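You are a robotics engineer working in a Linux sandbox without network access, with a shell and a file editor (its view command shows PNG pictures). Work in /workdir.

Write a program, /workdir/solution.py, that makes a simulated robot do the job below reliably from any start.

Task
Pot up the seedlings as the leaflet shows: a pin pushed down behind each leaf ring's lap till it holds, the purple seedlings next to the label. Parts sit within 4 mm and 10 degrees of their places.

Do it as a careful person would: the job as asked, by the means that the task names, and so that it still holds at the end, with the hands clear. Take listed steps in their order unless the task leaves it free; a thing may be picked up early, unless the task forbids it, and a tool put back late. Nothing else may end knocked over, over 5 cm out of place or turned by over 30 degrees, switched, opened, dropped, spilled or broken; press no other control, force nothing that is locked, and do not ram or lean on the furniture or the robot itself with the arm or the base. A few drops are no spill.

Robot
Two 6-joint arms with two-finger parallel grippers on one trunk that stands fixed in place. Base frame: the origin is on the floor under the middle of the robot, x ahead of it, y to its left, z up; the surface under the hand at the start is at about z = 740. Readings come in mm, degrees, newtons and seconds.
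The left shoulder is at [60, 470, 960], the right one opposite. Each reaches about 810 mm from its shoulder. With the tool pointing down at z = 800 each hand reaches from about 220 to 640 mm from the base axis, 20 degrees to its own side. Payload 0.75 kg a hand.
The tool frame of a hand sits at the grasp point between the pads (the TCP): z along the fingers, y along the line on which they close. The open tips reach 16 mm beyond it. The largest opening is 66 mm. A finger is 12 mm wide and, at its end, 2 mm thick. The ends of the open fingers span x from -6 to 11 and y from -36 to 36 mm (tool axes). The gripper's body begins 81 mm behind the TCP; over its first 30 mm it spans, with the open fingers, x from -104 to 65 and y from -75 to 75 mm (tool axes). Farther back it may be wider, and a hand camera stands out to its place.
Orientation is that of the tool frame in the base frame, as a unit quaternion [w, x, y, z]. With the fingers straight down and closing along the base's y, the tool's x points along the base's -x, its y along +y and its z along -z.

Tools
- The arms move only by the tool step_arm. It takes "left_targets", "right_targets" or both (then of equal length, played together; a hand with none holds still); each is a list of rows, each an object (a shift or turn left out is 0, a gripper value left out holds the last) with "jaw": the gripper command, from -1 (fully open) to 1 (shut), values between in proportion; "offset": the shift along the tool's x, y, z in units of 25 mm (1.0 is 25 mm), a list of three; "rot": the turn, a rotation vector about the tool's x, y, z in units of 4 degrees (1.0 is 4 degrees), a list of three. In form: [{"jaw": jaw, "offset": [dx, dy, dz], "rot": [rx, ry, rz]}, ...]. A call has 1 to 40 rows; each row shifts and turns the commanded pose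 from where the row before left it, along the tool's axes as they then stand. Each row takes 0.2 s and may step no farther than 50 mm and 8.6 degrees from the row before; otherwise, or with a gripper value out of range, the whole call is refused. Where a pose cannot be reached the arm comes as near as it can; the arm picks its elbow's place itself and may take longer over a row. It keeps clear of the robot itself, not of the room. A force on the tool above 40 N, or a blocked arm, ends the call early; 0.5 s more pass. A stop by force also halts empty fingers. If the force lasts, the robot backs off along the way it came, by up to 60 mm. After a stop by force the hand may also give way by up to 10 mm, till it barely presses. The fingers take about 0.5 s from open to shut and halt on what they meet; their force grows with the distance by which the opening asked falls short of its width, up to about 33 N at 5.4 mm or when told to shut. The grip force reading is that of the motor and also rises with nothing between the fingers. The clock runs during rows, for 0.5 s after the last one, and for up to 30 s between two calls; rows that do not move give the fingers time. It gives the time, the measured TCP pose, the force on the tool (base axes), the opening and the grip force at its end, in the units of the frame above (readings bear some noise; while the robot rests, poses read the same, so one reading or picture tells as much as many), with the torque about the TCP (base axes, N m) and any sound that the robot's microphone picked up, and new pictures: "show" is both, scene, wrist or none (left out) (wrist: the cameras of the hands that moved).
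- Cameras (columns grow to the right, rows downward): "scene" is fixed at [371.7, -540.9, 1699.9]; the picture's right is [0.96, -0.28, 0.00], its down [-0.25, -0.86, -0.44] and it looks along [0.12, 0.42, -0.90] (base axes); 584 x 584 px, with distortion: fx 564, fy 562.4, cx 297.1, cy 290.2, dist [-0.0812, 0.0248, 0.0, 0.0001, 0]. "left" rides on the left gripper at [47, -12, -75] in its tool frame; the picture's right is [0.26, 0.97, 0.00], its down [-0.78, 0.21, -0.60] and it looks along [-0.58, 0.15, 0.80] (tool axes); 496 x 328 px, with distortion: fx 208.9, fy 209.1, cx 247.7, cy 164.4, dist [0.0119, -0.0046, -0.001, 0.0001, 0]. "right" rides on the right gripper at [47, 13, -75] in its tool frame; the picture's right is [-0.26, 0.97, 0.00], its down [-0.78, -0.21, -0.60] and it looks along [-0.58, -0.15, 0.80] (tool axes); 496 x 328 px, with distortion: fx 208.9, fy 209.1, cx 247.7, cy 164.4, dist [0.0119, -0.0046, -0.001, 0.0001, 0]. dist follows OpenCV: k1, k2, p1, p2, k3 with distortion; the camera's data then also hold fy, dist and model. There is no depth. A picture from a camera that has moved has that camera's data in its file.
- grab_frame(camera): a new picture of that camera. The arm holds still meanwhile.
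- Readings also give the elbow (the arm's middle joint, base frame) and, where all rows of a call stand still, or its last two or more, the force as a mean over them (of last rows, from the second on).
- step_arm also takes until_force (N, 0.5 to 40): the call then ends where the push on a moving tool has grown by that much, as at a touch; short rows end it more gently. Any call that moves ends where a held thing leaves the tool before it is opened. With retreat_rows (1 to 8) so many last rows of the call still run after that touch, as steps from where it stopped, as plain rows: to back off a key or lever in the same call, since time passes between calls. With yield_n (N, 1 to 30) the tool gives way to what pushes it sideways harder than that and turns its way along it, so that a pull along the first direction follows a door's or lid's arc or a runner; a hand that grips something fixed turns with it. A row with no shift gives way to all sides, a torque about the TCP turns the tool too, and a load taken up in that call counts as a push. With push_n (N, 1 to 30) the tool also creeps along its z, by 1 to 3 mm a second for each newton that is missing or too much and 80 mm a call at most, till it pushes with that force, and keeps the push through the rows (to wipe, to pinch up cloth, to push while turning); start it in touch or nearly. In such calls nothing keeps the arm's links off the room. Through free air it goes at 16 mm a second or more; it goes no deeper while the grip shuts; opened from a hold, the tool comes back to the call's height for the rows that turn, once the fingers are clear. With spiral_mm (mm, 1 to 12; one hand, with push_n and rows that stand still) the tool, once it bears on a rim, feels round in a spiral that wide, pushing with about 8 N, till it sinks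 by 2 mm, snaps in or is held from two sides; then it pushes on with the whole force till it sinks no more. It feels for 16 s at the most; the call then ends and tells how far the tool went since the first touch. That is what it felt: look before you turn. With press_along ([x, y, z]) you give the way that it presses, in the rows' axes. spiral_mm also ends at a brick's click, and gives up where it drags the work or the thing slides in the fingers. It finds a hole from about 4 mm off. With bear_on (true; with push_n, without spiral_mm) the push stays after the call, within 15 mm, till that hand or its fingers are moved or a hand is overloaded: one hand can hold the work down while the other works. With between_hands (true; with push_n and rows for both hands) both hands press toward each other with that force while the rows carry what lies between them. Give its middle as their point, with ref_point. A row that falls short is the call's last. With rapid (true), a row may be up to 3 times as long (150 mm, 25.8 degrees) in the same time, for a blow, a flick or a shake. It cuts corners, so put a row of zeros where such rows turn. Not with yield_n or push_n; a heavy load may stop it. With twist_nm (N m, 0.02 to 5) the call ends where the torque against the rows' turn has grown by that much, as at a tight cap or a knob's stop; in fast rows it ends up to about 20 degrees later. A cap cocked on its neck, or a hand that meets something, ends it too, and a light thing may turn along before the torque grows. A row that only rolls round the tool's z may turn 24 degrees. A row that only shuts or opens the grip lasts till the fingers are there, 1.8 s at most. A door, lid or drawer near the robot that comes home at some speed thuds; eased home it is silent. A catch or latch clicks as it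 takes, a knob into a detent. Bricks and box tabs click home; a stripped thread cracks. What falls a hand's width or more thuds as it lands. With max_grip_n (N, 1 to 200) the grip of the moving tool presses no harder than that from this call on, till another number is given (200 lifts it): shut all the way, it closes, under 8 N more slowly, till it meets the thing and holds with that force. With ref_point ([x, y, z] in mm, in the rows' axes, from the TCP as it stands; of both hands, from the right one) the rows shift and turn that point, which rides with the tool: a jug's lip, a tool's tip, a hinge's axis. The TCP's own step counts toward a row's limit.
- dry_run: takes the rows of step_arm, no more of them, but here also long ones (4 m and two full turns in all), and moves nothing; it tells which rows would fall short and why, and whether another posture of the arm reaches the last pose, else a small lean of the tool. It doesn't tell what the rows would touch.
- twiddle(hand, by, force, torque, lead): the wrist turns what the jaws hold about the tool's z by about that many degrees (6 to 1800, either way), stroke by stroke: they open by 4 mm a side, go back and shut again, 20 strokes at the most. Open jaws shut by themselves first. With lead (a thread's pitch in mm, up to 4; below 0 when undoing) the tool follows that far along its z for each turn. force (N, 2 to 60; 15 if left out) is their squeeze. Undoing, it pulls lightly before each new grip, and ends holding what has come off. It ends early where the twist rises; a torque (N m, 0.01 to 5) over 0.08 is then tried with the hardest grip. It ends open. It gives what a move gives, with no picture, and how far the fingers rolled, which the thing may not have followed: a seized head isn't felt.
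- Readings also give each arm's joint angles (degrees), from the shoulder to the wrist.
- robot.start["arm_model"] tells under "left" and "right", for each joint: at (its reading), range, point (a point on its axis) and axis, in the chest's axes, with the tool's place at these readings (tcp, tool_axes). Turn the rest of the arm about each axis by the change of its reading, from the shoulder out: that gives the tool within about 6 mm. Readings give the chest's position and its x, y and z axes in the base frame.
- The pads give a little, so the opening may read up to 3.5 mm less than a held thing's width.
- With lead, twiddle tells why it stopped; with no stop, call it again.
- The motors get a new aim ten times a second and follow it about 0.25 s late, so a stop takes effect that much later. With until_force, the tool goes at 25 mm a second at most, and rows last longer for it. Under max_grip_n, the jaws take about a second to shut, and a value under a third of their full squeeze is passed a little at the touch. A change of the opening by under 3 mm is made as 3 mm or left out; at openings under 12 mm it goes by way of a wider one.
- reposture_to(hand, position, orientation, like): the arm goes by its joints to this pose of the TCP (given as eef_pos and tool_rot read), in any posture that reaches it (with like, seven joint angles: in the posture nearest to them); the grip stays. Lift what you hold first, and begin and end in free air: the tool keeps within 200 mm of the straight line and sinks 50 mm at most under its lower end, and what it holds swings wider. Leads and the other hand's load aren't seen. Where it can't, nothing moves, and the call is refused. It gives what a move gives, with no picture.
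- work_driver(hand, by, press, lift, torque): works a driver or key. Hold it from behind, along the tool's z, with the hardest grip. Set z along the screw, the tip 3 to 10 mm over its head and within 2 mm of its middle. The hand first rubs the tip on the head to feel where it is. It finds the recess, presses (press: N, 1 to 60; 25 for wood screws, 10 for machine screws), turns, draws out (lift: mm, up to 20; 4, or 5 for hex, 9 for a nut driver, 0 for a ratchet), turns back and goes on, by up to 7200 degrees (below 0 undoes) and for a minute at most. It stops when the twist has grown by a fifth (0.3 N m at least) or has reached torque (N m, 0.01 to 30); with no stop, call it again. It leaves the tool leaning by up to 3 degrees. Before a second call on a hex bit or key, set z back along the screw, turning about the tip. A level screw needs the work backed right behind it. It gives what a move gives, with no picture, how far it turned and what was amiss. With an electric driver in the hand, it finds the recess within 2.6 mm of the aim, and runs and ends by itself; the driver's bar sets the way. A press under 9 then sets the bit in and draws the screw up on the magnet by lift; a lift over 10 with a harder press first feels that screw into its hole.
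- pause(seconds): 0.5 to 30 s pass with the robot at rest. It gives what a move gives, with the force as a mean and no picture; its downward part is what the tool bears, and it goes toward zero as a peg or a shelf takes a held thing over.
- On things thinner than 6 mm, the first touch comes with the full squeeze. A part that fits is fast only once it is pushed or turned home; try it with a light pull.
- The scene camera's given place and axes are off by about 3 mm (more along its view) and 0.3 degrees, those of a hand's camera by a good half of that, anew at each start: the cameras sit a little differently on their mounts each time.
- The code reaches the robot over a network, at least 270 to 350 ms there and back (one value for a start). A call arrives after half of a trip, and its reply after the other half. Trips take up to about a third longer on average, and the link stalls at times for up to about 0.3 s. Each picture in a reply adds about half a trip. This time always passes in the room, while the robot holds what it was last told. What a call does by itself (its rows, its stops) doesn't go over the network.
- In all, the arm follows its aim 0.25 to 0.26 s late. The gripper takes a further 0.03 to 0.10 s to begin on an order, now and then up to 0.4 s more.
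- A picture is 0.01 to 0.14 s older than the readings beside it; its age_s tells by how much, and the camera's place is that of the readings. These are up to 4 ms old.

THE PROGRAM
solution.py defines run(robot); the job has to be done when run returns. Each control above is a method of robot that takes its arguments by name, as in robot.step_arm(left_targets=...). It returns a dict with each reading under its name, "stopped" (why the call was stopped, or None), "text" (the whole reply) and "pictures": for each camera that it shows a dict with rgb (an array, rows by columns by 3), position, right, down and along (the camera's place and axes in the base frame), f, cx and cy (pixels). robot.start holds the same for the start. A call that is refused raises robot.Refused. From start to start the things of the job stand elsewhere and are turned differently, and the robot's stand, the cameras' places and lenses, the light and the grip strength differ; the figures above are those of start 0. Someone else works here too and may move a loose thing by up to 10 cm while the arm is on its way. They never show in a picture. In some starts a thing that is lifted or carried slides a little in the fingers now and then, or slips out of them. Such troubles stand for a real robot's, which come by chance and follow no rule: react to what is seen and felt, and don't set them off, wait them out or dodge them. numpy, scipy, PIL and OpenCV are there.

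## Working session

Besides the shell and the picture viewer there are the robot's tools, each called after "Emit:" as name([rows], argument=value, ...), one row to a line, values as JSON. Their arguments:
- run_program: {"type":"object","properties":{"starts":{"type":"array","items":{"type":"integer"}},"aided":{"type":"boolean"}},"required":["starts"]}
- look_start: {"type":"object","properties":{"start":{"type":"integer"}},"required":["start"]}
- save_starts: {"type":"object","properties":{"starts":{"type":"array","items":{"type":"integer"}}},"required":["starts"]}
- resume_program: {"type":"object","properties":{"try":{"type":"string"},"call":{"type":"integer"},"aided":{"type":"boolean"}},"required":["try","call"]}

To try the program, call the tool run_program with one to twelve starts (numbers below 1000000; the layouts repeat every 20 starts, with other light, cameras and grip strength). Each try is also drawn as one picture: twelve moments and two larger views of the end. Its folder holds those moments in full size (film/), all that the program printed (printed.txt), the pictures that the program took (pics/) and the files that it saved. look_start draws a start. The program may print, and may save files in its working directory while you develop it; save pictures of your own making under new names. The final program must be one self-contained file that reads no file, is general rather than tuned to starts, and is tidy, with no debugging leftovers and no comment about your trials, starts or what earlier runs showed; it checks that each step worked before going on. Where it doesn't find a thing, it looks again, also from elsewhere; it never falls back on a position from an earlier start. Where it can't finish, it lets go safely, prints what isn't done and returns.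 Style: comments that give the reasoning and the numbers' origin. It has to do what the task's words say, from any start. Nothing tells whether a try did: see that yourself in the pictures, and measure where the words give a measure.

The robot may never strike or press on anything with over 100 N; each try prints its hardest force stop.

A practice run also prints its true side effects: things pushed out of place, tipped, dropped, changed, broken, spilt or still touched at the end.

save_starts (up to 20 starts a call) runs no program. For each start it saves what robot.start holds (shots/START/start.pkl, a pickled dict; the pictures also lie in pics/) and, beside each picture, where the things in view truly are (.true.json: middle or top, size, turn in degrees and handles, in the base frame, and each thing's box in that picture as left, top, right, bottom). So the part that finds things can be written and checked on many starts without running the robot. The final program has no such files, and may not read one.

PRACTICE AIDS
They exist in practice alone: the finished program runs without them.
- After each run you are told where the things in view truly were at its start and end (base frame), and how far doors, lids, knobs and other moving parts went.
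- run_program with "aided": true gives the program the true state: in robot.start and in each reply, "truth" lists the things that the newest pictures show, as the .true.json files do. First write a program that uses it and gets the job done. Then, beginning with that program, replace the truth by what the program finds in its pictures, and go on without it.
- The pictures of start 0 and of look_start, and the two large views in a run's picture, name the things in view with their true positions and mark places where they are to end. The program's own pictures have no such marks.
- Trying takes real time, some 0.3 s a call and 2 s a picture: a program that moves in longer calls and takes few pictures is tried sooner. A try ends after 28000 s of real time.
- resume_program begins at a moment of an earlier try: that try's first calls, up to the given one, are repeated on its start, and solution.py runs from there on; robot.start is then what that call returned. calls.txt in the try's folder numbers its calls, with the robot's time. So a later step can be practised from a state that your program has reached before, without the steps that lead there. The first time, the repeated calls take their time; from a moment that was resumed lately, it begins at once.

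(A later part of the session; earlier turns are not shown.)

```bash
cd /workdir; cat src/s9_steps.py
```

```text
    # -- finding, taking and carrying parts --

    def note(self, parts):
        """Remember parts that a picture shows outside their seats."""
        others = [*map(self.on_tray, self.seated.values()), *self.upside_down]
        for part in parts:
            if all(apart(part.place, other.place) > 25 for other in others if other.is_like(part)):
                self.forget(part.place)
                self.loose.append(part)

    def forget(self, place):
        self.loose = [part for part in self.loose if apart(part.place, place) > 20]

    def search(self, view, wanted, centre, half):
        """Note the parts of one kind round a place, on the boards or on the mat."""
        found = wanted.search(view, centre, half)
        self.note(part.put(at(part.place, TABLE + part.HEIGHT), part.axes) if self.mat.room(part.place[None])[0] > 0
                  and not self.over_tray(part.place) else part for part in found)

    def find(self, arm, wanted):
        """A loose part like the wanted one. The table is looked over from its board or from where one was lost."""
        side = np.sign(arm.shoulder[1])
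        board = self.mat.middle + [-30, 310 * side, 0]  # a board lies on each side of the mat
        first = board if arm.lost_at is None else arm.lost_at
        # Outward the hand stays over the board: its camera sees the table's end from there, and a wall may follow.
        spots = [first] + [board + [x, y * side, 0] for x in (-100, 40) for y in range(40, -400, -100)]
        views = []
        for spot in sorted(spots, key=lambda spot: min(apart(spot, board), apart(spot, first))):
            parts = [part for part in self.loose if part.is_like(wanted)]
            if parts and spot is not arm.lost_at:
                return min(parts, key=lambda part: apart(part.place, first))
            spot = at(spot, BOARD + wanted.HEIGHT)
            if apart(spot, arm.shoulder) < 720:
                views.append(look_at(arm, spot, 0, 5, 935))
                self.search(views[-1], wanted, spot, 170)
        if not isinstance(wanted, Ring):
            raise Trouble(f"no {wanted.NAME} is seen")
        return self.stand_ring_up(arm, views)

    def without_seated(self, view):
        for part in self.seated.values():
            self.on_tray(part).hide(view)
        return view

    def fallen_rings(self, arm, views, board):
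        """Their patches in some pictures. The open hand keeps 50 mm from the card, and doesn't go out past the board."""
        return [patch for view in views for patch in FallenRing.search(self.without_seated(view))
                if (board.local(patch.place)[:2] < BOARD_HALF - [50, 0]).all() and apart(patch.place, arm.shoulder) < 680]

    def stand_ring_up(self, arm, views):
        """Tip a fallen ring that those pictures show over until its lap is on top. Returns it as it then stands."""
        pose, self.upside_down = self.see_board(arm), []
        board = Body(at(pose, self.board), about_z(pose[2]))
        for place in [patch.place for patch in Part.distinct(self.fallen_rings(arm, views, board))]:
            for _ in range(6):  # three quarter turns, and some that fail
                # Standing back by 60 mm, the camera sees the ring's ends at a slant.
                sides = [look_at(arm, place - 60 * heading(arm.facing(place) + twist), twist, 0, CLEAR)
                         for twist in (-130, -45, 45, 130)]
                upright = [ring for view in sides for ring in Ring.search(self.without_seated(view), place, 40) if ring.sure]
                if len(upright) > 1:
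                    return upright[0]
                patch = min(self.fallen_rings(arm, sides, board), key=lambda one: apart(one.place, place), default=None)
                ring = patch and patch.fit(sides)
                if not ring:
                    break
                try:
                    place = self.tip_over(arm, ring, board)
                except Trouble as trouble:
                    raise Stuck(f"a fallen ring can't be stood up: {trouble}") from trouble
        raise Trouble("no ring is seen")

    def tip_over(self, arm, ring, board):
        """Give a fallen ring a quarter turn away from the shoulder. Returns where on the board it was left.

        The hand takes it leaning outward and lets go leaning inward. That turns it by 55
        degrees or more, and it falls the rest of the way by itself.
        """
        facing = arm.facing(ring.place)
        facing += wrap(bearing(ring.axes[:, 2]) - facing, 180) if abs(ring.tilt - 90) < 45 else 0
        pins = board.point(np.concatenate([HOLDERS + up * UP for up in np.linspace(0, Pin.HEIGHT, 9)]))
        # Nearer to the ring's end, a finger gets past a pin that the ring has rolled against.
        for lean, twist, shift in itertools.product(range(24, -1, -2), (0, -15, 15, 180), (0, 7, 14)):
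            middle, axes = ring.IN_HAND - [shift, 0, 0], attitude(facing + twist, lean)
            hand = Body(ring.place - axes @ middle, axes)
            on_a_pin = (np.abs(hand.local(pins) - [2.5, 0, -16]) < [10, 45, 33]).all(1).any()  # the fingers' last 65 mm
            if not on_a_pin and all(arm.slack(hand.place + up * UP, axes) > -2 for up in (0, ring.LOOK)):
                break
        else:
            raise Trouble("the hand can't get at it")
        arm.opening = ring.OPENING
        arm.travel(hand.place + ring.LOOK * UP, axes, CLEAR)
        arm.bring(middle, ring.place, axes, 1.2)
        spot = board.point([-85, 60, np.hypot(Ring.RADIUS, Ring.HEIGHT / 2)])  # far from pins and card; the other rings have left
        with squeezing(arm):
            axes = attitude(arm.facing(spot), -45)  # any farther, the gripper's body would come down on the board
            arm.travel(spot + 25 * UP - axes @ middle, axes, CLEAR)
            arm.bring(middle, spot, axes, 3.0, 4.0)
        self.let_go(arm, ring)
        return spot

    def see_board(self, arm):
        """Find the pins' board. The hand faces the mat, so that the row of pins runs across the picture."""
        for dx, dy in sorted(itertools.product((0, -70, 70), (0, -50, 50, 100)), key=np.linalg.norm):
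            spot = self.mat.middle + [dx - 30, dy + 215, 0]
            fit = search_board(look_at(arm, spot, -85 - arm.facing(spot), 10, 960), spot)
            if fit:
                return fit.values
        raise Trouble("the pins' board is not seen")

    def take_pin(self, arm, goal):
        """Pins are too thin to be told from afar, so the hand goes from holder to holder."""
        for _ in HOLDERS:
            if self.board_pose is None:
                self.board_pose = self.see_board(arm)
            holder = placed(HOLDERS[self.holder % len(HOLDERS)], self.board_pose)
            try:
                self.take(arm, Pin(at(holder, self.board + Pin.HEIGHT), np.eye(3)), goal)
                break
            except Trouble:
                self.board_pose, self.holder = None, self.holder + 1  # perhaps the board has been moved
        else:
            raise Trouble("no pin is found")
        arm.move(arm.grip.place + 35 * UP, step=8, free=False)
        if arm.place[2] < arm.grip.place[2] + 26 and arm.width > SHUT:  # the board's weight makes the arm sag by 13 mm
            arm.move(arm.grip.place, step=8, free=False)
            self.let_go(arm, goal)
            raise Trouble("the pin sticks in its holder")

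    def take(self, arm, part, *goals):
        """Grip a part so that the arm can take it to the goals."""
        arm.opening, arm.lost_at = part.OPENING, part.place
        for _ in range(5):
            part = part.upright(arm.facing(part.place) - 185 - part.yaw if isinstance(part, Pin) else 0)
            held = plan_grip(arm, part, *goals)
            if not held:
                raise Trouble(f"the {part.NAME} is out of the {arm.side} arm's reach")
            view = arm.travel(*part.raised(part.LOOK).hand_pose(held), CLEAR, look=True)
            seen = part.locate(view)
            if not seen:
                self.forget(arm.lost_at)
                if not isinstance(part, Pin):
                    self.search(view, part, part.place, 130)
                raise Trouble(f"the {part.NAME} is no longer where it was")
            shift, twist, _ = seen.off(part)
            part = seen.upright(0 if seen.sure else 60)  # a lap that isn't seen may be behind a finger
            if seen.sure and shift < 5 and twist < 8:
                break
        else:
            if isinstance(part, Ring) and not seen.sure:
                self.forget(arm.lost_at)
                self.upside_down.append(part)
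            raise Trouble(f"the {part.NAME} is not seen clearly")
        place, axes = part.hand_pose(held)
        place = at(place, seen.hand_pose(held)[0][2])  # a tilted ring's wall is higher on one side
        arm.move(place + (part.LOOK - 20) * UP, axes)
        arm.move(place, axes, 10)
        arm.trim(held.place, place + axes @ held.place, 1.2, 1.2 if isinstance(part, Ring) else 2)
        arm.jaws(*part.GRIP, rows=7)
        if arm.width < SHUT:
            self.let_go(arm, part)
            raise Trouble(f"the fingers have missed the {part.NAME}")
        arm.held = part.within(arm.tool)
        # A part that has stood askew in the tray is not to be put back there, but on flat ground.
        if not (self.over_tray(part.place) and arm.source and arm.source.is_like(part)):
            arm.source, arm.grip = part, arm.tool
        self.forget(arm.lost_at)

    def carry(self, arm, goal, height):
        """Take the held part to a pose, and see how it now lies in the hand. Returns the picture."""
        if arm.slack(*goal.hand_pose(arm.held)) < -5:
            self.put_back(arm)
            raise Trouble(f"the {goal.NAME} can't be taken to its place as it is held")
        view = arm.travel(*goal.hand_pose(arm.held), height, look=True)
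        for shift in 0 * UP, 25 * UP, 12 * arm.axes[:, 1]:  # against another background it may show better
            view = arm.move(arm.place + shift, look=True) if shift.any() else view
            part = arm.width > SHUT and arm.held.carried(view.tool).locate(view, gripped=True)
            if part:
                arm.held, arm.lost_at = part.within(view.tool), part.place
                break
        else:
            if arm.width < SHUT:
                arm.held = None
                raise Trouble(f"the {goal.NAME} is no longer in the hand")
            if not isinstance(goal, Seedling):  # its ring forgives a few millimetres
                raise Trouble(f"the {goal.NAME} is not seen clearly in the hand")
        arm.held.carried(view.tool).hide(view)
        return view

    def hover(self, arm, seat):
        """Carry the held part close above its seat, until both it and the tray are seen to stay put. Returns the picture."""
        (high, low), height = arm.held.HOVERS, arm.held.CARRY
        above, from_afar = high, np.inf
        for _ in range(8):
            view = self.carry(arm, self.on_tray(seat).raised(above), height)
            moved = self.track_tray(view)
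            if moved is None and from_afar > 3:  # too little of it shows from here
                from_afar, moved = self.see_tray(arm), np.inf
            if above == low and (moved or 0) < 3 and not arm.astray:
                return view
            above, height = (high, arm.held.CARRY) if (moved or 0) > 10 or arm.astray else (low, 0)
        raise Trouble("the tray does not stay put")

    def lower(self, arm, goal, entry, end, within=0.7):
        """Line the held part's foot up over its goal at one height, and lower it to another."""
        foot, axes = arm.held.foot, goal.hand_pose(arm.held)[1]
        arm.bring(foot, at(goal.foot, entry), axes, within, step=4.0)
        arm.move(arm.place - (arm.point(foot)[2] - end) * UP, step=3.0, free=False)

    def let_go(self, arm, part):
        """Open the hand and lift it clear. Returns the picture from above."""
        arm.held = arm.lost_at = None
        arm.jaws(part.OPENING, rows=3)
        view = arm.move(arm.place + (part.LOOK + 5) * UP, look=True)
        arm.opening = OPEN
        return view

    def put_back(self, arm):
        """Set the held part down where it first came from."""
        part = arm.source
        if arm.slack(*part.hand_pose(arm.held)) < -5:  # it has swung too far in the fingers to be set upright there
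            part = part.put(part.place, arm.grip.axes @ arm.held.axes)
        arm.travel(*part.raised(30).hand_pose(arm.held), part.CARRY)
        self.lower(arm, part, part.foot[2] + 26, part.foot[2] + 1)
        self.let_go(arm, part)
        self.note([part])

    def examine(self, arm, seat, socket, view=None, leeway=1.0):
        """The part that is seen at a seat, or None. It counts as seated within the task's limits, and else as loose."""
        part = None
        self.seated.pop((seat.NAME, socket), None)
        for twist in 0, -30, 30:
            if twist or not view:
                view = look_at(arm, self.on_tray(seat).place, twist, 5, seat.place[2] + 90)
                self.track_tray(view, seat)
            goal = self.on_tray(seat)
            part = goal.locate(view) or part
            shift, twist, tilt = part.off(goal) if part else (np.inf, 0, 0)
            if max(shift / 4, twist / MOST_TWIST, tilt / 6) < leeway and part.sure:
                self.seated[seat.NAME, socket], arm.lost_at = self.in_tray(part), None
                self.forget(part.place)
                return part
        if part:
            arm.lost_at = part.place
            self.note([part])
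        return part

    def check(self, arm, seat, socket, view=None, leeway=1.0):
        part = self.examine(arm, seat, socket, view, leeway)
        if not part:  # it may lie across its seat, so no other part can go there
            raise Stuck(f"the {seat.NAME} is not seen in its place")
        if (seat.NAME, socket) not in self.seated:
            shift, *angles = part.off(self.on_tray(seat))
            raise Trouble(f"the {seat.NAME} sits {shift:.1f} mm and {max(angles):.0f} degrees off")

    def dropped_in(self, arm, seat, socket):
        """Whether a part that has left the hand too early has landed in its seat, where no second one must go."""
        if self.failures[seat.NAME, socket] and not arm.held:
            self.examine(arm, seat, socket)
        return (seat.NAME, socket) in self.seated

    # -- steps 2 to 6. Each may be begun anew, also with its part in the hand. --

    def seat_ring(self, socket):
        arm, seat = self.use(self.left), ring_seat(socket)
        if self.dropped_in(arm, seat, socket):
            return
        if not arm.held:
            self.take(arm, self.find(arm, seat), self.on_tray(seat))
            if self.mat.room(arm.source.place[None])[0] == 0:
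                # The arm's readings are a little off that far from the tray, and a pin's height can't be seen.
                self.board += (arm.source.foot[2] - self.board) / 2
        ring = arm.held.carried(arm.tool)
        if ring.off(self.on_tray(seat))[0] < 4:  # it stands in its collar, and only has to be turned
            arm.move(*ring.upright(wrap(self.tray[2] - ring.yaw)).hand_pose(arm.held), step=3.0, free=False)
        else:
            self.hover(arm, seat)
            goal, foot = self.on_tray(seat), arm.held.foot
            # The collar leaves it 1 mm all round. Once it is half way in, it may drop the rest.
            arm.bring(foot, at(goal.place, COLLAR + 3), goal.hand_pose(arm.held)[1], 2.0, 4.0)
            arm.ease(foot, at(goal.place, COLLAR), 4)
        self.check(arm, seat, socket, self.let_go(arm, seat))

    def see_ring(self, view, ring, tilt=1.0):
        """The ring under the pin, or None. The pin hides the lap, so the ring's turn is taken as it was."""
        view.arm.held.carried(view.tool).hide(view)
        seen = ring.fit(view, (3, 3, 2, tilt, tilt), lap_known=True)
        return seen and seen.put(seen.place, about_z(ring.yaw - seen.yaw) @ seen.axes)

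    def seat_pin(self, socket):
        arm, (high, low) = self.use(self.left), Pin.HOVERS
        seat = Pin(Ring.POCKET + (Pin.HEIGHT - Pin.DEPTH) * UP, np.eye(3))  # in the ring's frame
        ring = self.on_tray(self.seated["ring", socket])
        fresh = not arm.held
        if fresh:
            self.take_pin(arm, seat.carried(ring))
        # First the pin is held beside the lap, where neither hides the other.
        view = self.carry(arm, seat.moved([0, -7, high, 0, 0, 0]).carried(ring).upright(), Pin.CARRY)
        if fresh:  # now it is known where its point stood, in case it has to be put back
            arm.source = arm.held.carried(arm.grip)
            # If the closing fingers have jolted it up, its length is misjudged, and it seems to lie beside their middle.
            if abs(arm.held.place[1]) > 1.8:
                self.put_back(arm)
                raise Trouble("the pin sits badly in the fingers")
        ring = ring.fit(view, (3, 3, 2, 1, 1), lap_known=True)
        if not ring or not ring.sure:
            self.see_tray(arm)
            self.check(arm, ring_seat(socket), socket)
            raise Trouble("the ring's lap is not seen")
        pin, tip = seat.carried(ring).upright(), arm.held.foot
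        ring = self.see_ring(arm.move(*pin.raised(low).hand_pose(arm.held), step=8, look=True), ring) or ring
        # Pushed onto the leaf's edge, the pin would throw the ring over. So it is first eased in and looked at.
        # Once it is in, it may tilt the ring a little, but must not be drawn back: the ring would come along.
        arm.ease(tip, ring.point(Ring.POCKET), 4)
        seen = self.see_ring(arm.look(), ring, 4.0)
        point = seen and seen.local(arm.point(tip))
        if not seen or point[2] > -2 or abs(np.hypot(*point[:2]) + Ring.POCKET[1]) > 3.5:
            raise Trouble("the pin has missed the gap behind the lap")
        # The loose ring turns with the pin, which is therefore pushed down where the lap ought to be.
        # The push ends about 1 mm farther out than it is aimed, which is 2.5 degrees of the ring.
        home = ring.upright(self.tray[2] + 2.5 - ring.yaw).point(Ring.POCKET) - (Pin.DEPTH + 4.5) * UP
        for _ in range(5):
            arm.press(tip, home, 26)
            if arm.snapped or arm.point(tip)[2] > home[2] + 2 or arm.width < SHUT:
                break
            # That deep without a snap, it has slid up in the fingers. They take it anew, nearer its end.
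            arm.jaws(8)
            arm.move(arm.place + 6 * UP, step=3.0)
            arm.jaws(0)
        if not arm.snapped:
            raise Trouble("the pin does not snap in")
        arm.trim(tip, home, 0.8, np.inf, 2)
        # A pin that has got outside the lap may snap, too, but would fall when let go. Its lower
        # half then shows, whether its place is reckoned from the fingers or from the ring.
        view = arm.look()
        outside = seat.moved([0, -3, 0, 0, 0, 0]).carried(self.see_ring(view, ring, 4.0) or ring)
        if min(arm.held.carried(view.tool).contrast(view, 25, 34), outside.contrast(view, 27, 36)) > 40:
            raise Trouble("the pin has gone down outside the lap")
        view, self.holder = self.let_go(arm, seat), self.holder + 1
        from_aside = (look_at(arm, ring.place, twist, 5, ring.place[2] + 70) for twist in (-30, 30))
        if not any(seat.stands_in(ring, one) for one in itertools.chain([view], from_aside)):
            raise Stuck("the pin does not stand in its ring")
        self.seated["pin", socket] = seat.carried(ring_seat(socket))
        self.check(arm, ring_seat(socket), socket, view)

    def relay_place(self, seedling, seat):
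        """A free place on the mat where the right hand can leave a seedling for the left one, both most upright."""
        spots = self.mat.places(21)  # the plug's foot needs 14 mm, the open hand 70 from whatever is tall
        spots = spots[~self.over_tray(spots, 23) & (spots[:, 0] > 250)]  # nearer, the arm would meet the trunk
        others = [part.place for part in self.loose if apart(part.place, seedling.place) > 20]
        for other in *placed(np.r_[SOCKETS, [SLOT]], self.tray), *others:
            spots = spots[np.linalg.norm((spots - other)[:, :2], axis=1) > 75]
        far = np.maximum(*(np.linalg.norm((spots - arm.shoulder)[:, :2], axis=1) for arm in (self.left, self.right)))
        for lean, yaw in itertools.product(range(0, 31, 4), range(0, 360, 20) if len(spots) else ()):
            place = seedling.put(at(spots[far.argmin()], TABLE + seedling.HEIGHT), about_z(self.tray[2] + yaw))
            farther = place.put(place.place + 6 * heading(self.left.facing(place.place)), place.axes)  # as it may land
            if any(holds(self.left, (farther, self.on_tray(seat)), lean)) and any(holds(self.right, (place, seedling), lean)):
                return place
        raise Trouble("there is no room on the mat to pass the seedling on")

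    def relay(self, seat):
        """The seedlings are out of the left arm's reach, and the rings out of the right one's."""
        arm, tray = self.use(self.right), self.tray
        # The arms read one place up to 10 mm apart, which would set the plug on the tray's edge. So they are made to agree.
        if self.see_tray(arm) < 20:
            arm.error[6:8] += (tray - self.tray)[:2]
            self.tray = tray
        seedling = arm.source if arm.held else self.find(arm, seat)
        place = self.relay_place(seedling.upright(), seat)
        if not arm.held:
            self.take(arm, seedling, place)
        self.carry(arm, place.raised(30), Seedling.CARRY)
        self.lower(arm, place, PLATE + 4, TABLE, 2.0)
        seedling = arm.held.carried(arm.tool).locate(arm.look(), gripped=True)
        if seedling and seedling.tilt > 10:
            raise Trouble("the seedling does not stand flat on the mat")
        seedling = place.locate(self.let_go(arm, place))
        park(arm)
        if not seedling:
            arm.lost_at = place.place
            raise Trouble("the seedling is not seen where it was set down")
        self.note([seedling])
        return seedling

    def seat_seedling(self, socket):
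        arm, seat = self.use(self.left), seedling_seat(socket)
        if self.dropped_in(arm, seat, socket):
            return
        if not arm.held:
            # From farther than 615 mm the hand would have to lean by over 15 degrees, and would meet the ring less exactly.
            near = [part for part in self.loose if part.is_like(seat) and apart(part.place, arm.shoulder) < 615
                    and plan_grip(arm, part.upright(), self.on_tray(seat))]
            self.take(arm, near[-1] if near else self.relay(seat), self.on_tray(seat))
        self.hover(arm, seat)
        # Opening inside the ring, a finger would hook it. So the fingers stay 3 mm above it, and the plug drops the rest.
        goal, foot, rim = self.on_tray(seat), arm.held.foot, SEAT + Ring.HEIGHT
        end = rim + 3 + max((foot - TIP_CORNERS) @ goal.hand_pose(arm.held)[1][2])
        self.lower(arm, goal, rim + 3, end)
        arm.trim(foot, at(goal.place, end), 0.8, 1.5, 4)
        for _ in range(5):
            if arm.point(foot)[2] < end - 1.5:  # the last step has overshot
                arm.nudge(at(goal.place, end) - arm.point(foot), foot)
        view = self.let_go(arm, seat)
        self.check(arm, seat, socket, view)
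        self.turn_ring_back(arm, socket, view)

    def turn_ring_back(self, arm, socket, view):
        """A plug that drops in may turn its ring. That is undone only by half, as the plug may turn along."""
        view.hide(self.on_tray(self.seated["seedling", socket]).hulls()[1], 1)
        ring = self.on_tray(ring_seat(socket)).fit(view, (2, 2, 2, 0.5, 0.5), lap_known=True)
        if not ring:
            return
        # The lap tells the turn better than the pin does, but in hard light the pin may be taken for its edge.
        by_pin = Pin.bearing_in(ring, view)
        twist = wrap(self.tray[2] - ring.yaw) - (0 if ring.sure and abs(by_pin) < 7 else by_pin)
        if abs(twist) > MOST_TWIST:
            # The plug leaves no room for a finger, so the ring is taken from outside.
            middle, seat, arm.opening = at(TIP, 0), seedling_seat(socket), Seedling.OPENING
            arm.move(ring.place + 20 * UP - arm.axes @ middle)
            arm.bring(middle, ring.place, arm.axes)
            with squeezing(arm):
                turned = ring.put(ring.place, about_z(twist / 2) @ ring.axes)
                arm.move(*turned.hand_pose(ring.within(arm.tool)), step=3.0, free=False)
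            self.check(arm, seat, socket, self.let_go(arm, seat))

    def seat_label(self, socket):
        arm = self.use(self.right)
        seat = self.in_tray(self.on_tray(Label(SLOT + 62 * UP, np.eye(3))).seen_from(arm.shoulder))
        if self.dropped_in(arm, seat, socket):
            return
        if not arm.held:
            self.see_tray(arm)
            self.take(arm, self.find(arm, seat).seen_from(arm.shoulder), self.on_tray(seat))
        # Past the label the tray shows well enough to tell whether it has been moved, but not to place it better.
        tray, view = self.tray, self.carry(arm, self.on_tray(seat).raised(60), Label.CARRY)
        if (self.track_tray(view) or 0) > 10:
            raise Trouble("the tray has been moved")
        self.tray = tray
        # The slot's funnel forgives 2 mm, so the slot itself is measured, with the label's point drawn back beside it.
        mouth = seat.raised(SLOT[2] - seat.foot[2])
        place, axes = self.on_tray(mouth).hand_pose(arm.held)
        closer = fit_slot(arm.move(place + axes @ [14, 26, -28], axes, 8, look=True), self.tray)
        self.tray = self.tray if closer is None else closer
        goal, tip = self.on_tray(seat), arm.held.foot
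        arm.move(*self.on_tray(mouth).raised(6).hand_pose(arm.held), step=4.0)
        # It goes in without force, and from 4 N on it would slide out of the fingers.
        arm.ease(tip, at(goal.foot, SLOT[2]), 7)
        if arm.point(tip)[2] < SLOT[2] - 4:
            arm.press(tip, goal.foot, 2)
        # On the slot's edge it may have slid or swung in the fingers, and would fall over when let go.
        label = arm.held.carried(arm.tool)
        label = label.locate(arm.look()) or label
        arm.held, (shift, _, tilt) = label.within(arm.tool), label.off(goal)
        if shift > 7 or tilt > 8:
            raise Trouble("the label has met the slot's edge")
        self.check(arm, seat, socket, self.let_go(arm, seat))

    def inspect(self, _):
        """A last look at the seedlings, which the hand may have brushed when it came with the next part."""
        self.see_tray(self.use(self.left))
        for socket in range(6):
            self.check(self.left, seedling_seat(socket), socket, leeway=1.4)
        self.inspected = True

    def undone(self):
        """What is still to do, in the leaflet's order."""
        parts = [(name, socket) for name, count in (("ring", 6), ("pin", 6), ("seedling", 6), ("label", 1))
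                 for socket in range(count) if (name, socket) not in self.seated]
        return [("tray", 0)] * (not self.tray_within(2)) + parts + [("last look", 0)] * (not self.inspected)

    def work(self):
        """Do the first step that isn't done, until none is left or one has failed six times."""
        steps = {"tray": self.seat_tray, "ring": self.seat_ring, "pin": self.seat_pin, "seedling": self.seat_seedling,
                 "label": self.seat_label, "last look": self.inspect}
        while self.undone():
            name, socket = self.undone()[0]
            try:
                for arm in self.left, self.right:
                    if arm.held and arm.held.NAME != name:
                        self.put_back(self.use(arm))
                steps[name](socket)
            except Trouble as trouble:
                print(f"{name} {socket + 1}: {trouble}")
                self.failures[name, socket] += 1
                if self.failures[name, socket] > 5 or isinstance(trouble, Stuck):
                    raise

    def leave(self, arm):
        """Set down what the hand still holds, and take the hand away."""
        if arm.held:
            self.put_back(self.use(arm))
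        park(arm)


def run(robot):
    job = Job(robot)
    try:
        for arm in job.left, job.right:
            arm.reposture(arm.shoulder + REST, DOWN)
        job.work()
    except (Trouble, robot.Refused) as trouble:
        print(f"Giving up: {trouble}")
    for arm in job.left, job.right:
        try:
            job.leave(arm)
        except (Trouble, robot.Refused) as trouble:
            print(f"The {arm.side} hand is not clear: {trouble}")
    undone = ", ".join(f"{name} {socket + 1}" for name, socket in job.undone())
    print(f"Not done: {undone}" if undone else "All six seedlings are potted up, and the label is in.")
```

```bash
cd /workdir; cat src/s1_base.py src/s2_arm.py
```

```text
"""Pot up six seedlings as the leaflet shows.

The leaflet's steps are: the tray, a leaf ring in each of its six collars, a pin behind each
ring's lap, three purple seedlings in the row at the label's slot, three green ones in the
other row, and the label.

Rings and pins stand on a board to the left of the mat, seedlings and label on one to its
right. The tray is first slid to where the left hand can work upright over all its collars.
The right hand passes the seedlings on by way of the mat, and puts in the label.

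The arms' readings are off by more than a pin allows. So both arms are calibrated on the
tray, and every part is measured with the hand's camera three times: before it is gripped,
in the fingers together with its seat, and after it is let go. A step that fails is begun
anew from what is then seen.
"""
import collections
import contextlib
import copy
import itertools
import re

import cv2
import numpy as np
from scipy import ndimage
from scipy.optimize import least_squares

# ---------------------------------------------------------------------------
# Small geometry helpers. Lengths are in mm and angles in degrees throughout.
# ---------------------------------------------------------------------------
UP = np.array([0.0, 0.0, 1.0])
DOWN = np.diag([-1.0, 1.0, -1.0])  # fingers straight down, camera on the robot's side


class Trouble(Exception):
    """A step did not work out; the text says what was seen or felt."""


class Stuck(Trouble):
    """Trouble that another try would only make worse."""


def turn(vector):
    """Rotation matrix of a rotation vector."""
    return cv2.Rodrigues(np.radians(np.asarray(vector, float)))[0]


def turn_of(matrix):
    """Rotation vector of a rotation matrix."""
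    return np.degrees(cv2.Rodrigues(np.ascontiguousarray(matrix))[0].ravel())


def about_z(angle):
    return turn([0, 0, angle])


def about_y(angle):
    return turn([0, angle, 0])


def wrap(angle, period=360.0):
    return (angle + period / 2) % period - period / 2


def unit(v):
    return v / (np.linalg.norm(v, axis=-1, keepdims=True) + 1e-12)


def bearing(v):
    return np.degrees(np.arctan2(v[1], v[0]))


def heading(angle):
    return about_z(angle)[:, 0]


def at(xy, z):
    return np.array([xy[0], xy[1], z], float)


def apart(a, b):
    """Distance as seen from above."""
    return float(np.hypot(a[0] - b[0], a[1] - b[1]))


def tilt_of(axis):
    return float(np.degrees(np.arccos(np.clip(unit(axis)[2], -1, 1))))


def attitude(yaw, lean=0.0):
    """Tool axes with level jaws, facing `yaw`, the tips leaning that way by `lean`."""
    return about_z(yaw) @ about_y(-lean) @ DOWN


def placed(points, pose):
    """Points of a thing's own frame in the base frame; pose is (x, y, yaw)."""
    return np.asarray(points, float) @ about_z(pose[2]).T + at(pose, 0)


def line(a, b, count):
    """Points on a line, without its ends (corners blur in a picture)."""
    return np.linspace(np.asarray(a, float), np.asarray(b, float), count + 2)[1:-1]


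def circle(centre, radius, count=48):
    a = np.linspace(0, 2 * np.pi, count, endpoint=False)
    return np.asarray(centre, float) + radius * np.c_[np.cos(a), np.sin(a), 0 * a]


def arc(centre, radius, middle, half, count):
    a = np.radians(middle + np.linspace(-half, half, count))
    return np.asarray(centre, float) + radius * np.c_[np.cos(a), np.sin(a), 0 * a]


class Body:
    """Where a thing is: the origin and axes of its own frame, in the base frame."""

    def __init__(self, place, axes):
        self.place, self.axes = np.asarray(place, float), axes

    def put(self, place, axes):
        """The same thing somewhere else."""
        other = copy.copy(self)
        other.place, other.axes = np.asarray(place, float), axes
        return other

    def point(self, points):
        return self.place + np.asarray(points, float) @ self.axes.T

    def local(self, points):
        return (np.asarray(points, float) - self.place) @ self.axes

    def moved(self, values):
        """Shifted by three values and turned about its origin by three more."""
        return self.put(self.place + values[:3], turn([values[3], values[4], 0]) @ about_z(values[5]) @ self.axes)

    def raised(self, by):
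        return self.put(self.place + by * UP, self.axes)

    def upright(self, twist=0.0):
        return self.put(self.place, about_z(self.yaw + twist))

    def within(self, frame):
        """The same body in the frame of another one."""
        return self.put(frame.local(self.place), frame.axes.T @ self.axes)

    def carried(self, frame):
        """A body that is given in the frame of another one, in the base frame."""
        return self.put(frame.point(self.place), frame.axes @ self.axes)

    def hand_pose(self, held):
        """Where the hand is when the thing that it holds as `held` is here."""
        axes = self.axes @ held.axes.T
        return self.place - axes @ held.place, axes

    @property
    def yaw(self):
        return bearing(self.axes[:, 0])

    @property
    def tilt(self):
        return tilt_of(self.axes[:, 2])


# ---------------------------------------------------------------------------
# The arms
# ---------------------------------------------------------------------------
OPEN = 66.0  # largest opening
SHUT = 0.5  # a smaller reading means empty fingers; on a pin it is 1.2
TIP = np.array([4.0, 0.0, 15.0])  # middle of the fingers' ends in the tool frame
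TIP_CORNERS = np.array([[-6.0, 0.0, 16.0], [11.0, 0.0, 16.0]])  # as the robot's description gives them

# Friction holds each joint (base, shoulder, elbow, forearm, wrist, roll) anywhere in a band
# about its command, and the arm's weight shifts that band. These are the leads of the command
# that keep a joint going backward and forward, as small test steps show them with the hand
# 500 mm out. They are refined from the readings while the arm works.
LEADS = np.array([[-0.27, -1.90, -1.00, -0.15, -0.17, -0.35], [0.23, -0.29, -0.20, 0.15, 0.07, 0.15]])
SMALLEST_STEP = np.array([0.04, 0.04, 0.08, 0.04, 0.03, 0.1])  # under 0.5 mm at the tool
STIFFNESS = 2400.0  # of shoulder and elbow, in N mm per degree, as measured against the tray
EASY_REACH = 580.0  # of the wrist from the shoulder, with the elbow still bent by 30 degrees


def eased(rows):
    """Shares of a way for each row, slower at both ends."""
    t = np.linspace(0, 1, int(1.2 * rows) + 2)[1:]
    return t - np.sin(2 * np.pi * t) / (4 * np.pi)


class Arm:
    """One arm: kinematics, moves that make up for the joints' friction, pictures.

    Poses given to and returned by its methods are true ones: the motors' readings
    corrected by `error` (an offset for each joint and a shift), which `calibrate`
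    finds from pictures of the tray.
    """

    def __init__(self, robot, side):
        self.robot, self.side = robot, side
        model = robot.start["arm_model"][side]
        points = np.array(model["point"])
        self.shoulder = points[1] + robot.start["chest position"]
        self.upper = np.linalg.norm(points[3] - points[1])
        self.fore = np.linalg.norm(points[5] - points[3])
        self.hand = np.linalg.norm(model["tcp"] - points[5])
        self.error = np.zeros(9)
        self.leads, self.doubt = LEADS.copy(), np.full(6, 0.1)
        self.opening, self.snapped, self.astray = OPEN, False, True
        self.held = self.source = None  # the part in the hand: in the tool frame, and where it came from
        self.grip = None  # the tool's pose when it took that part
        self.lost_at = None  # where a part may have been left behind
        self.read(robot.start)
        self.command = self.joints.copy()
        picture, (place, axes) = robot.start["pictures"][side], self.forward(self.joints)
        self.mount_axes = axes.T @ camera_axes(picture)
        self.mount = axes.T @ (picture["position"] - place)

    # -- kinematics: a base turn, two links and a wrist whose three axes meet --

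    def forward(self, q):
        a, b = np.radians([q[1], q[1] + q[2]])
        out = self.upper * np.sin(a) + self.fore * np.sin(b)
        high = self.upper * np.cos(a) + self.fore * np.cos(b)
        axes = about_z(q[0]) @ about_y(q[1] + q[2]) @ about_z(q[3]) @ about_y(q[4]) @ about_z(q[5])
        return self.shoulder + out * heading(q[0]) + high * UP + self.hand * axes[:, 2], axes

    def inverse(self, place, axes):
        wrist = place - self.hand * axes[:, 2] - self.shoulder
        cosine = (wrist @ wrist - self.upper ** 2 - self.fore ** 2) / (2 * self.upper * self.fore)
        bend = np.arccos(np.clip(cosine, -1, 1))
        lift = np.arctan2(np.hypot(*wrist[:2]), wrist[2]) - np.arctan2(
            self.fore * np.sin(bend), self.upper + self.fore * np.cos(bend))
        m = (about_z(bearing(wrist)) @ about_y(np.degrees(lift + bend))).T @ axes
        return np.r_[bearing(wrist), np.degrees([
            lift, bend, np.arctan2(m[1, 2], m[0, 2]), np.arccos(np.clip(m[2, 2], -1, 1)),
            np.arctan2(m[2, 1], -m[2, 0])])]

    def slack(self, place, axes):
        """Degrees left before the arm is too stretched, folded or twisted to work well.

        The shoulder ends at 81 degrees from upright and the roll at 175; a straight
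        elbow or wrist is singular.
        """
        q = self.joints_for(place, axes)
        return min(77 - q[1], (q[2] - 34) / 2, 150 - q[2], (q[4] - 18) / 2, 118 - q[4],
                   (75 - abs(q[3])) / 2, (165 - abs(q[5])) / 2)

    # -- readings --

    def read(self, reply):
        self.reply = reply
        w, *v = unit(np.array(reply[self.side + "_tool_rot"]))
        axes = turn(unit(np.array(v)) * 2 * np.degrees(np.arctan2(np.linalg.norm(v), w)))
        self.joints = self.inverse(np.array(reply[self.side + "_eef_pos"]), axes)
        self.width = reply[self.side + "_width"]
        self.snapped |= "snap" in reply["text"]

    def pose_at(self, joints, error=None):
        error = self.error if error is None else error
        place, axes = self.forward(joints + error[:6])
        return place + error[6:], axes

    def joints_for(self, place, axes):
        return self.inverse(place - self.error[6:], axes) - self.error[:6]

    @property
    def place(self):
        return self.pose_at(self.joints)[0]

    @property
    def axes(self):
        return self.pose_at(self.joints)[1]

    @property
    def tool(self):
        return Body(*self.pose_at(self.joints))

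    def point(self, in_tool):
        return self.tool.point(in_tool)

    # -- moving --

    def rows_for(self, commands):
        """Rows of step_arm for joint commands, and for each row the number of commands before it."""
        rows, done, (place, axes) = [], [], self.forward(self.command)
        jaw = float(np.clip(1 - 2 * self.opening / OPEN, -1, 1))
        for index, q in enumerate(commands):
            next_place, next_axes = self.forward(q)
            shift, spin = next_place - place, turn_of(axes.T @ next_axes)
            parts = int(max(np.linalg.norm(shift) / 48, np.linalg.norm(spin) / 8.3)) + 1
            for _ in range(parts):
                rows.append({"jaw": jaw, "offset": (axes.T @ shift / parts / 25).round(6).tolist(),
                             "rot": (spin / parts / 4).round(6).tolist()})
                done.append(index)
                axes = axes @ turn(spin / parts)
            place, axes = next_place, next_axes
        return rows, done

    def send(self, commands, look=False, **options):
        """Play joint commands. Returns the picture at their end, if asked for."""
        while len(commands):
            rows, done = self.rows_for(commands)
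            count = len(commands) if len(rows) <= 40 else done[40]
            shown = {"show": "wrist"} if look and count == len(commands) else {}
            targets = [row for row, index in zip(rows, done) if index < count]
            self.read(self.robot.step_arm(**{self.side + "_targets": targets}, **shown, **options))
            self.command, stopped = np.array(commands[count - 1], float), self.reply["stopped"]
            if stopped or "out of reach" in self.reply["text"]:
                # The rest of the rows was dropped, and the arm is now told to stay where it is.
                self.command = self.joints + np.minimum(self.lead(self.joints, 1), 0)  # it has sagged since
                self.doubt, self.astray = self.doubt + 0.1, True
                if "left the tool" not in (stopped or ""):
                    raise Trouble(f"the {self.side} arm stopped: {stopped or 'out of reach'}")
                # Something soft that gives in the grip may set this stop off, too. So the place is
                # noted, the move goes on, and the next picture tells whether the thing is gone.
                self.lost_at = self.place
                row = re.search(r"row (\d+)", stopped)
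                count = min(done[int(row.group(1)) - 1] if row else count, len(commands) - 1)
            commands = commands[count:]
        return View(self) if look else None

    def lead(self, q, way):
        """How far the command must lie ahead of joints that go one way (-1, 1) or are to rest (0)."""
        place, axes = self.forward(q)
        load = apart(place - 0.7 * self.hand * axes[:, 2], self.shoulder) / 500  # on the shoulder
        return (self.leads.mean(0) + way * (self.leads[1] - self.leads[0]) / 2) * [1, load, 1, 1, 1, 1]

    def follow(self, path, look=False, free=True):
        """Lead the joints along a path, and leave them in the middle of their bands, where they don't creep.

        Unless the hand may bear on something (`free` false), the lag that is left at the
        end teaches where the bands lie.
        """
        commands, start, last, way = [], self.joints, self.joints, np.zeros(6)
        for q in path:
            moves = np.abs(q - last) > SMALLEST_STEP
            way, last = np.where(moves, np.sign(q - last), way), np.where(moves, q, last)
            commands.append(last + self.lead(last, way))
        view = self.send(commands + commands[-1:] * 2 + [last + self.lead(last, 0)], look)
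        if free:
            # A Kalman filter on each band's place; a single move ends about 0.15 degrees off by chance.
            self.doubt += 0.001 + 0.0002 * np.abs(last - start).max()
            short = np.clip(last - self.joints, -1, 1)
            gain = self.doubt / (self.doubt + 0.15 ** 2) * ((way != 0) | (np.abs(short) > 0.2))
            self.doubt *= 1 - gain
            usual = LEADS[1] - LEADS[0]
            width = np.clip(self.leads[1] - self.leads[0] + 0.1 * way * np.clip(short, -0.2, 0.2), 0.6 * usual, 2 * usual)
            self.leads = self.leads.mean(0) + gain * short + np.outer([-0.5, 0.5], width)
        return view

    def reposture(self, place, axes):
        """Go to a pose in free air by the robot's own planner, after which the command is known exactly."""
        q = self.joints_for(place, axes)
        q = q + self.lead(q, 0)
        place, axes = self.forward(q)
        half_turn = np.radians(turn_of(axes)) / 2
        angle = np.linalg.norm(half_turn)
        try:
            self.read(self.robot.reposture_to(
                hand=self.side, position=place.tolist(), orientation=[np.cos(angle), *(np.sin(angle) * unit(half_turn))]))
            self.command, self.leads = q, self.leads - self.leads.mean(0) + LEADS.mean(0)
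        except self.robot.Refused:
            pass  # nothing has moved, and `follow` learns the lag in time
        self.doubt, self.astray = self.doubt + 0.02, False

    def straight(self, start, end, step):
        """Joint angles along a straight line between two poses, at about `step` mm a row."""
        spin = turn_of(end[1] @ start[1].T)
        rows = max(np.linalg.norm(end[0] - start[0]) / step, np.linalg.norm(spin) / min(5.0, step / 2))
        return [self.joints_for(start[0] + s * (end[0] - start[0]), turn(s * spin) @ start[1]) for s in eased(rows)]

    def move(self, place, axes=None, step=15.0, look=False, free=True):
        end = place, self.axes if axes is None else axes
        return self.follow(self.straight((self.place, self.axes), end, step), look, free)

    def within_reach(self, place, axes):
        """The place, drawn toward the shoulder as far as the arm needs it."""
        back = unit(at(self.shoulder - place, 0))
        return next((place + d * back for d in range(0, 300, 4) if self.joints_for(place + d * back, axes)[2] > 20), place)

    def travel(self, place, axes, height, look=False):
        """Up to `height`, across and down again.

        Across it goes joint by joint, which never winds the wrist past its stop and bows
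        upward, not downward.
        """
        stops = [(self.place, self.axes)]
        for p, a in stops[0], (place, axes):
            stops.append((self.within_reach(at(p, max(height, p[2])), a), a))
        if self.astray and height:  # after a stop the command is known only roughly
            self.move(*stops[1])
            self.reposture(*stops[1])
            stops[0] = stops[1]
        first, last = (self.joints_for(*stop) for stop in stops[1:])
        rows = max(np.linalg.norm(stops[2][0] - stops[1][0]) / 30, np.abs(last - first).max() / 6)
        return self.follow(self.straight(*stops[:2], 20) + [first + s * (last - first) for s in eased(rows)]
                           + self.straight(stops[2], (place, axes), 15), look)

    def lean_for(self, points, facing):
        """The least lean with which the tool reaches points near the table, facing that way."""
        offset = (np.asarray(points) - self.shoulder)[..., :2]
        along = offset @ heading(facing)[:2]
        room = along ** 2 - (offset ** 2).sum(-1) + EASY_REACH ** 2
        needed = np.where(room > 0, along - np.sqrt(np.abs(room)), np.inf)
        return np.degrees(np.arcsin(np.clip(needed / self.hand, 0, 1)))

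    def facing(self, point):
        return bearing(point - self.shoulder)

    def jacobian(self, in_tool):
        """Shift of a point of the tool per degree of each joint."""
        def where(q):
            place, axes = self.pose_at(q)
            return place + axes @ in_tool
        return np.array([(where(self.joints + d) - where(self.joints)) / 0.01 for d in np.eye(6) * 0.01]).T

    def nudge(self, shift, in_tool, look=False, free=True):
        """Shift a point of the tool by a millimetre or two.

        The big joints stick and slip in steps of 1 to 2 mm, the wrist's in steps of a
        third of that. So the wrist does all sideways work and the shoulder the height.
        """
        used, rows = ([1, 3, 4], 3) if shift[2] else ([3, 4], 2)
        change = np.zeros(6)
        change[used] = np.linalg.solve(self.jacobian(in_tool)[:rows, used], shift[:rows])
        return self.follow([self.joints + change], look, free)

    def trim(self, in_tool, target, within=0.7, height=2.0, tries=6):
        """Take out what friction has left of a move, going by the readings."""
        for _ in range(tries):
            miss = target - self.point(in_tool)
            miss[2] *= abs(miss[2]) > height
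            if np.linalg.norm(miss) < within or self.astray:
                break
            if np.linalg.norm(miss) < 6:
                self.nudge(miss, in_tool)
            else:
                self.move(self.place + miss, step=3.0)

    def bring(self, in_tool, target, axes, within=0.7, step=10.0):
        """Bring a point of the tool to a target."""
        self.move(target - axes @ in_tool, axes, step)
        self.trim(in_tool, target, within)

    def ease(self, in_tool, mouth, depth):
        """Let a point of the tool sink into a hole in the smallest steps that friction allows, lined up before each.

        1.2 N are a step of 2 or 3 mm in free air. It ends early where 3 N more don't move the
        point, or half of that at the hole's mouth, where it may stand on an edge.
        """
        target, load, enough = mouth - depth * UP, 1.2, 1.2
        for _ in range(25):
            above = self.point(in_tool)[2] - mouth[2]
            if above < -depth or load > enough + (1.5 if -2 < above < 3.5 else 3):
                break
            arc = self.jacobian(in_tool)[:, 1]  # the shoulder's arc leads inward, so each step starts farther out
            aim = target + 1.3 * arc / arc[2]
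            self.trim(in_tool, aim, 0.7, np.inf, 3)
            height = self.point(in_tool)[2]
            self.bear(in_tool, aim, load)
            load, enough = (load, load) if self.point(in_tool)[2] < height - 0.8 else (load + 0.65, enough)

    def press(self, in_tool, target, most):
        """Push a point of the tool down to a target, or until a snap is heard or it bears `most` newtons.

        Sending the tool deeper would not do: under load the shoulder lags behind and the wrist
        doesn't, which swings the tips out by half the lag. So the load is put on shoulder and
        elbow in small steps, and the wrist keeps the point over the target.
        """
        load, self.snapped = 0.0, False
        for _ in range(50):
            if self.snapped or load > most or self.point(in_tool)[2] < target[2]:
                break
            arc = self.jacobian(in_tool)[:, 1]
            self.bear(in_tool, target + arc / arc[2], 1.5 + 1.2 * load)
            load = max((self.command - self.joints - self.lead(self.joints, 1))[1] / self.give(in_tool)[1], 0)
        for rest in np.arange(load - 6, 0, -6):
            self.bear(in_tool, target, rest)

    def give(self, in_tool):
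        """Degrees by which shoulder and elbow yield to each newton from below."""
        return -np.degrees(self.jacobian(in_tool)[2]) * [0, 1, 1, 0, 0, 0] / STIFFNESS

    def bear(self, in_tool, target, load):
        """Hold a point of the tool over a target, and bear down on it with a load."""
        miss, change = (target - self.point(in_tool))[:2], np.zeros(6)
        if np.linalg.norm(miss) > 0.7:
            change[3:5] = np.linalg.solve(self.jacobian(in_tool)[:2, 3:5], miss)
        way = np.r_[0, 1, 0, np.clip(change[3:5] / 0.1, -1, 1), 0]
        command = self.joints + change + self.lead(self.joints, way) + load * self.give(in_tool)
        self.send([(self.command + command) / 2, command])

    def jaws(self, opening, force=200, rows=4):
        self.opening = opening
        self.send([self.command] * rows, max_grip_n=force)

    def look(self):
        return self.send([self.command], look=True)
```

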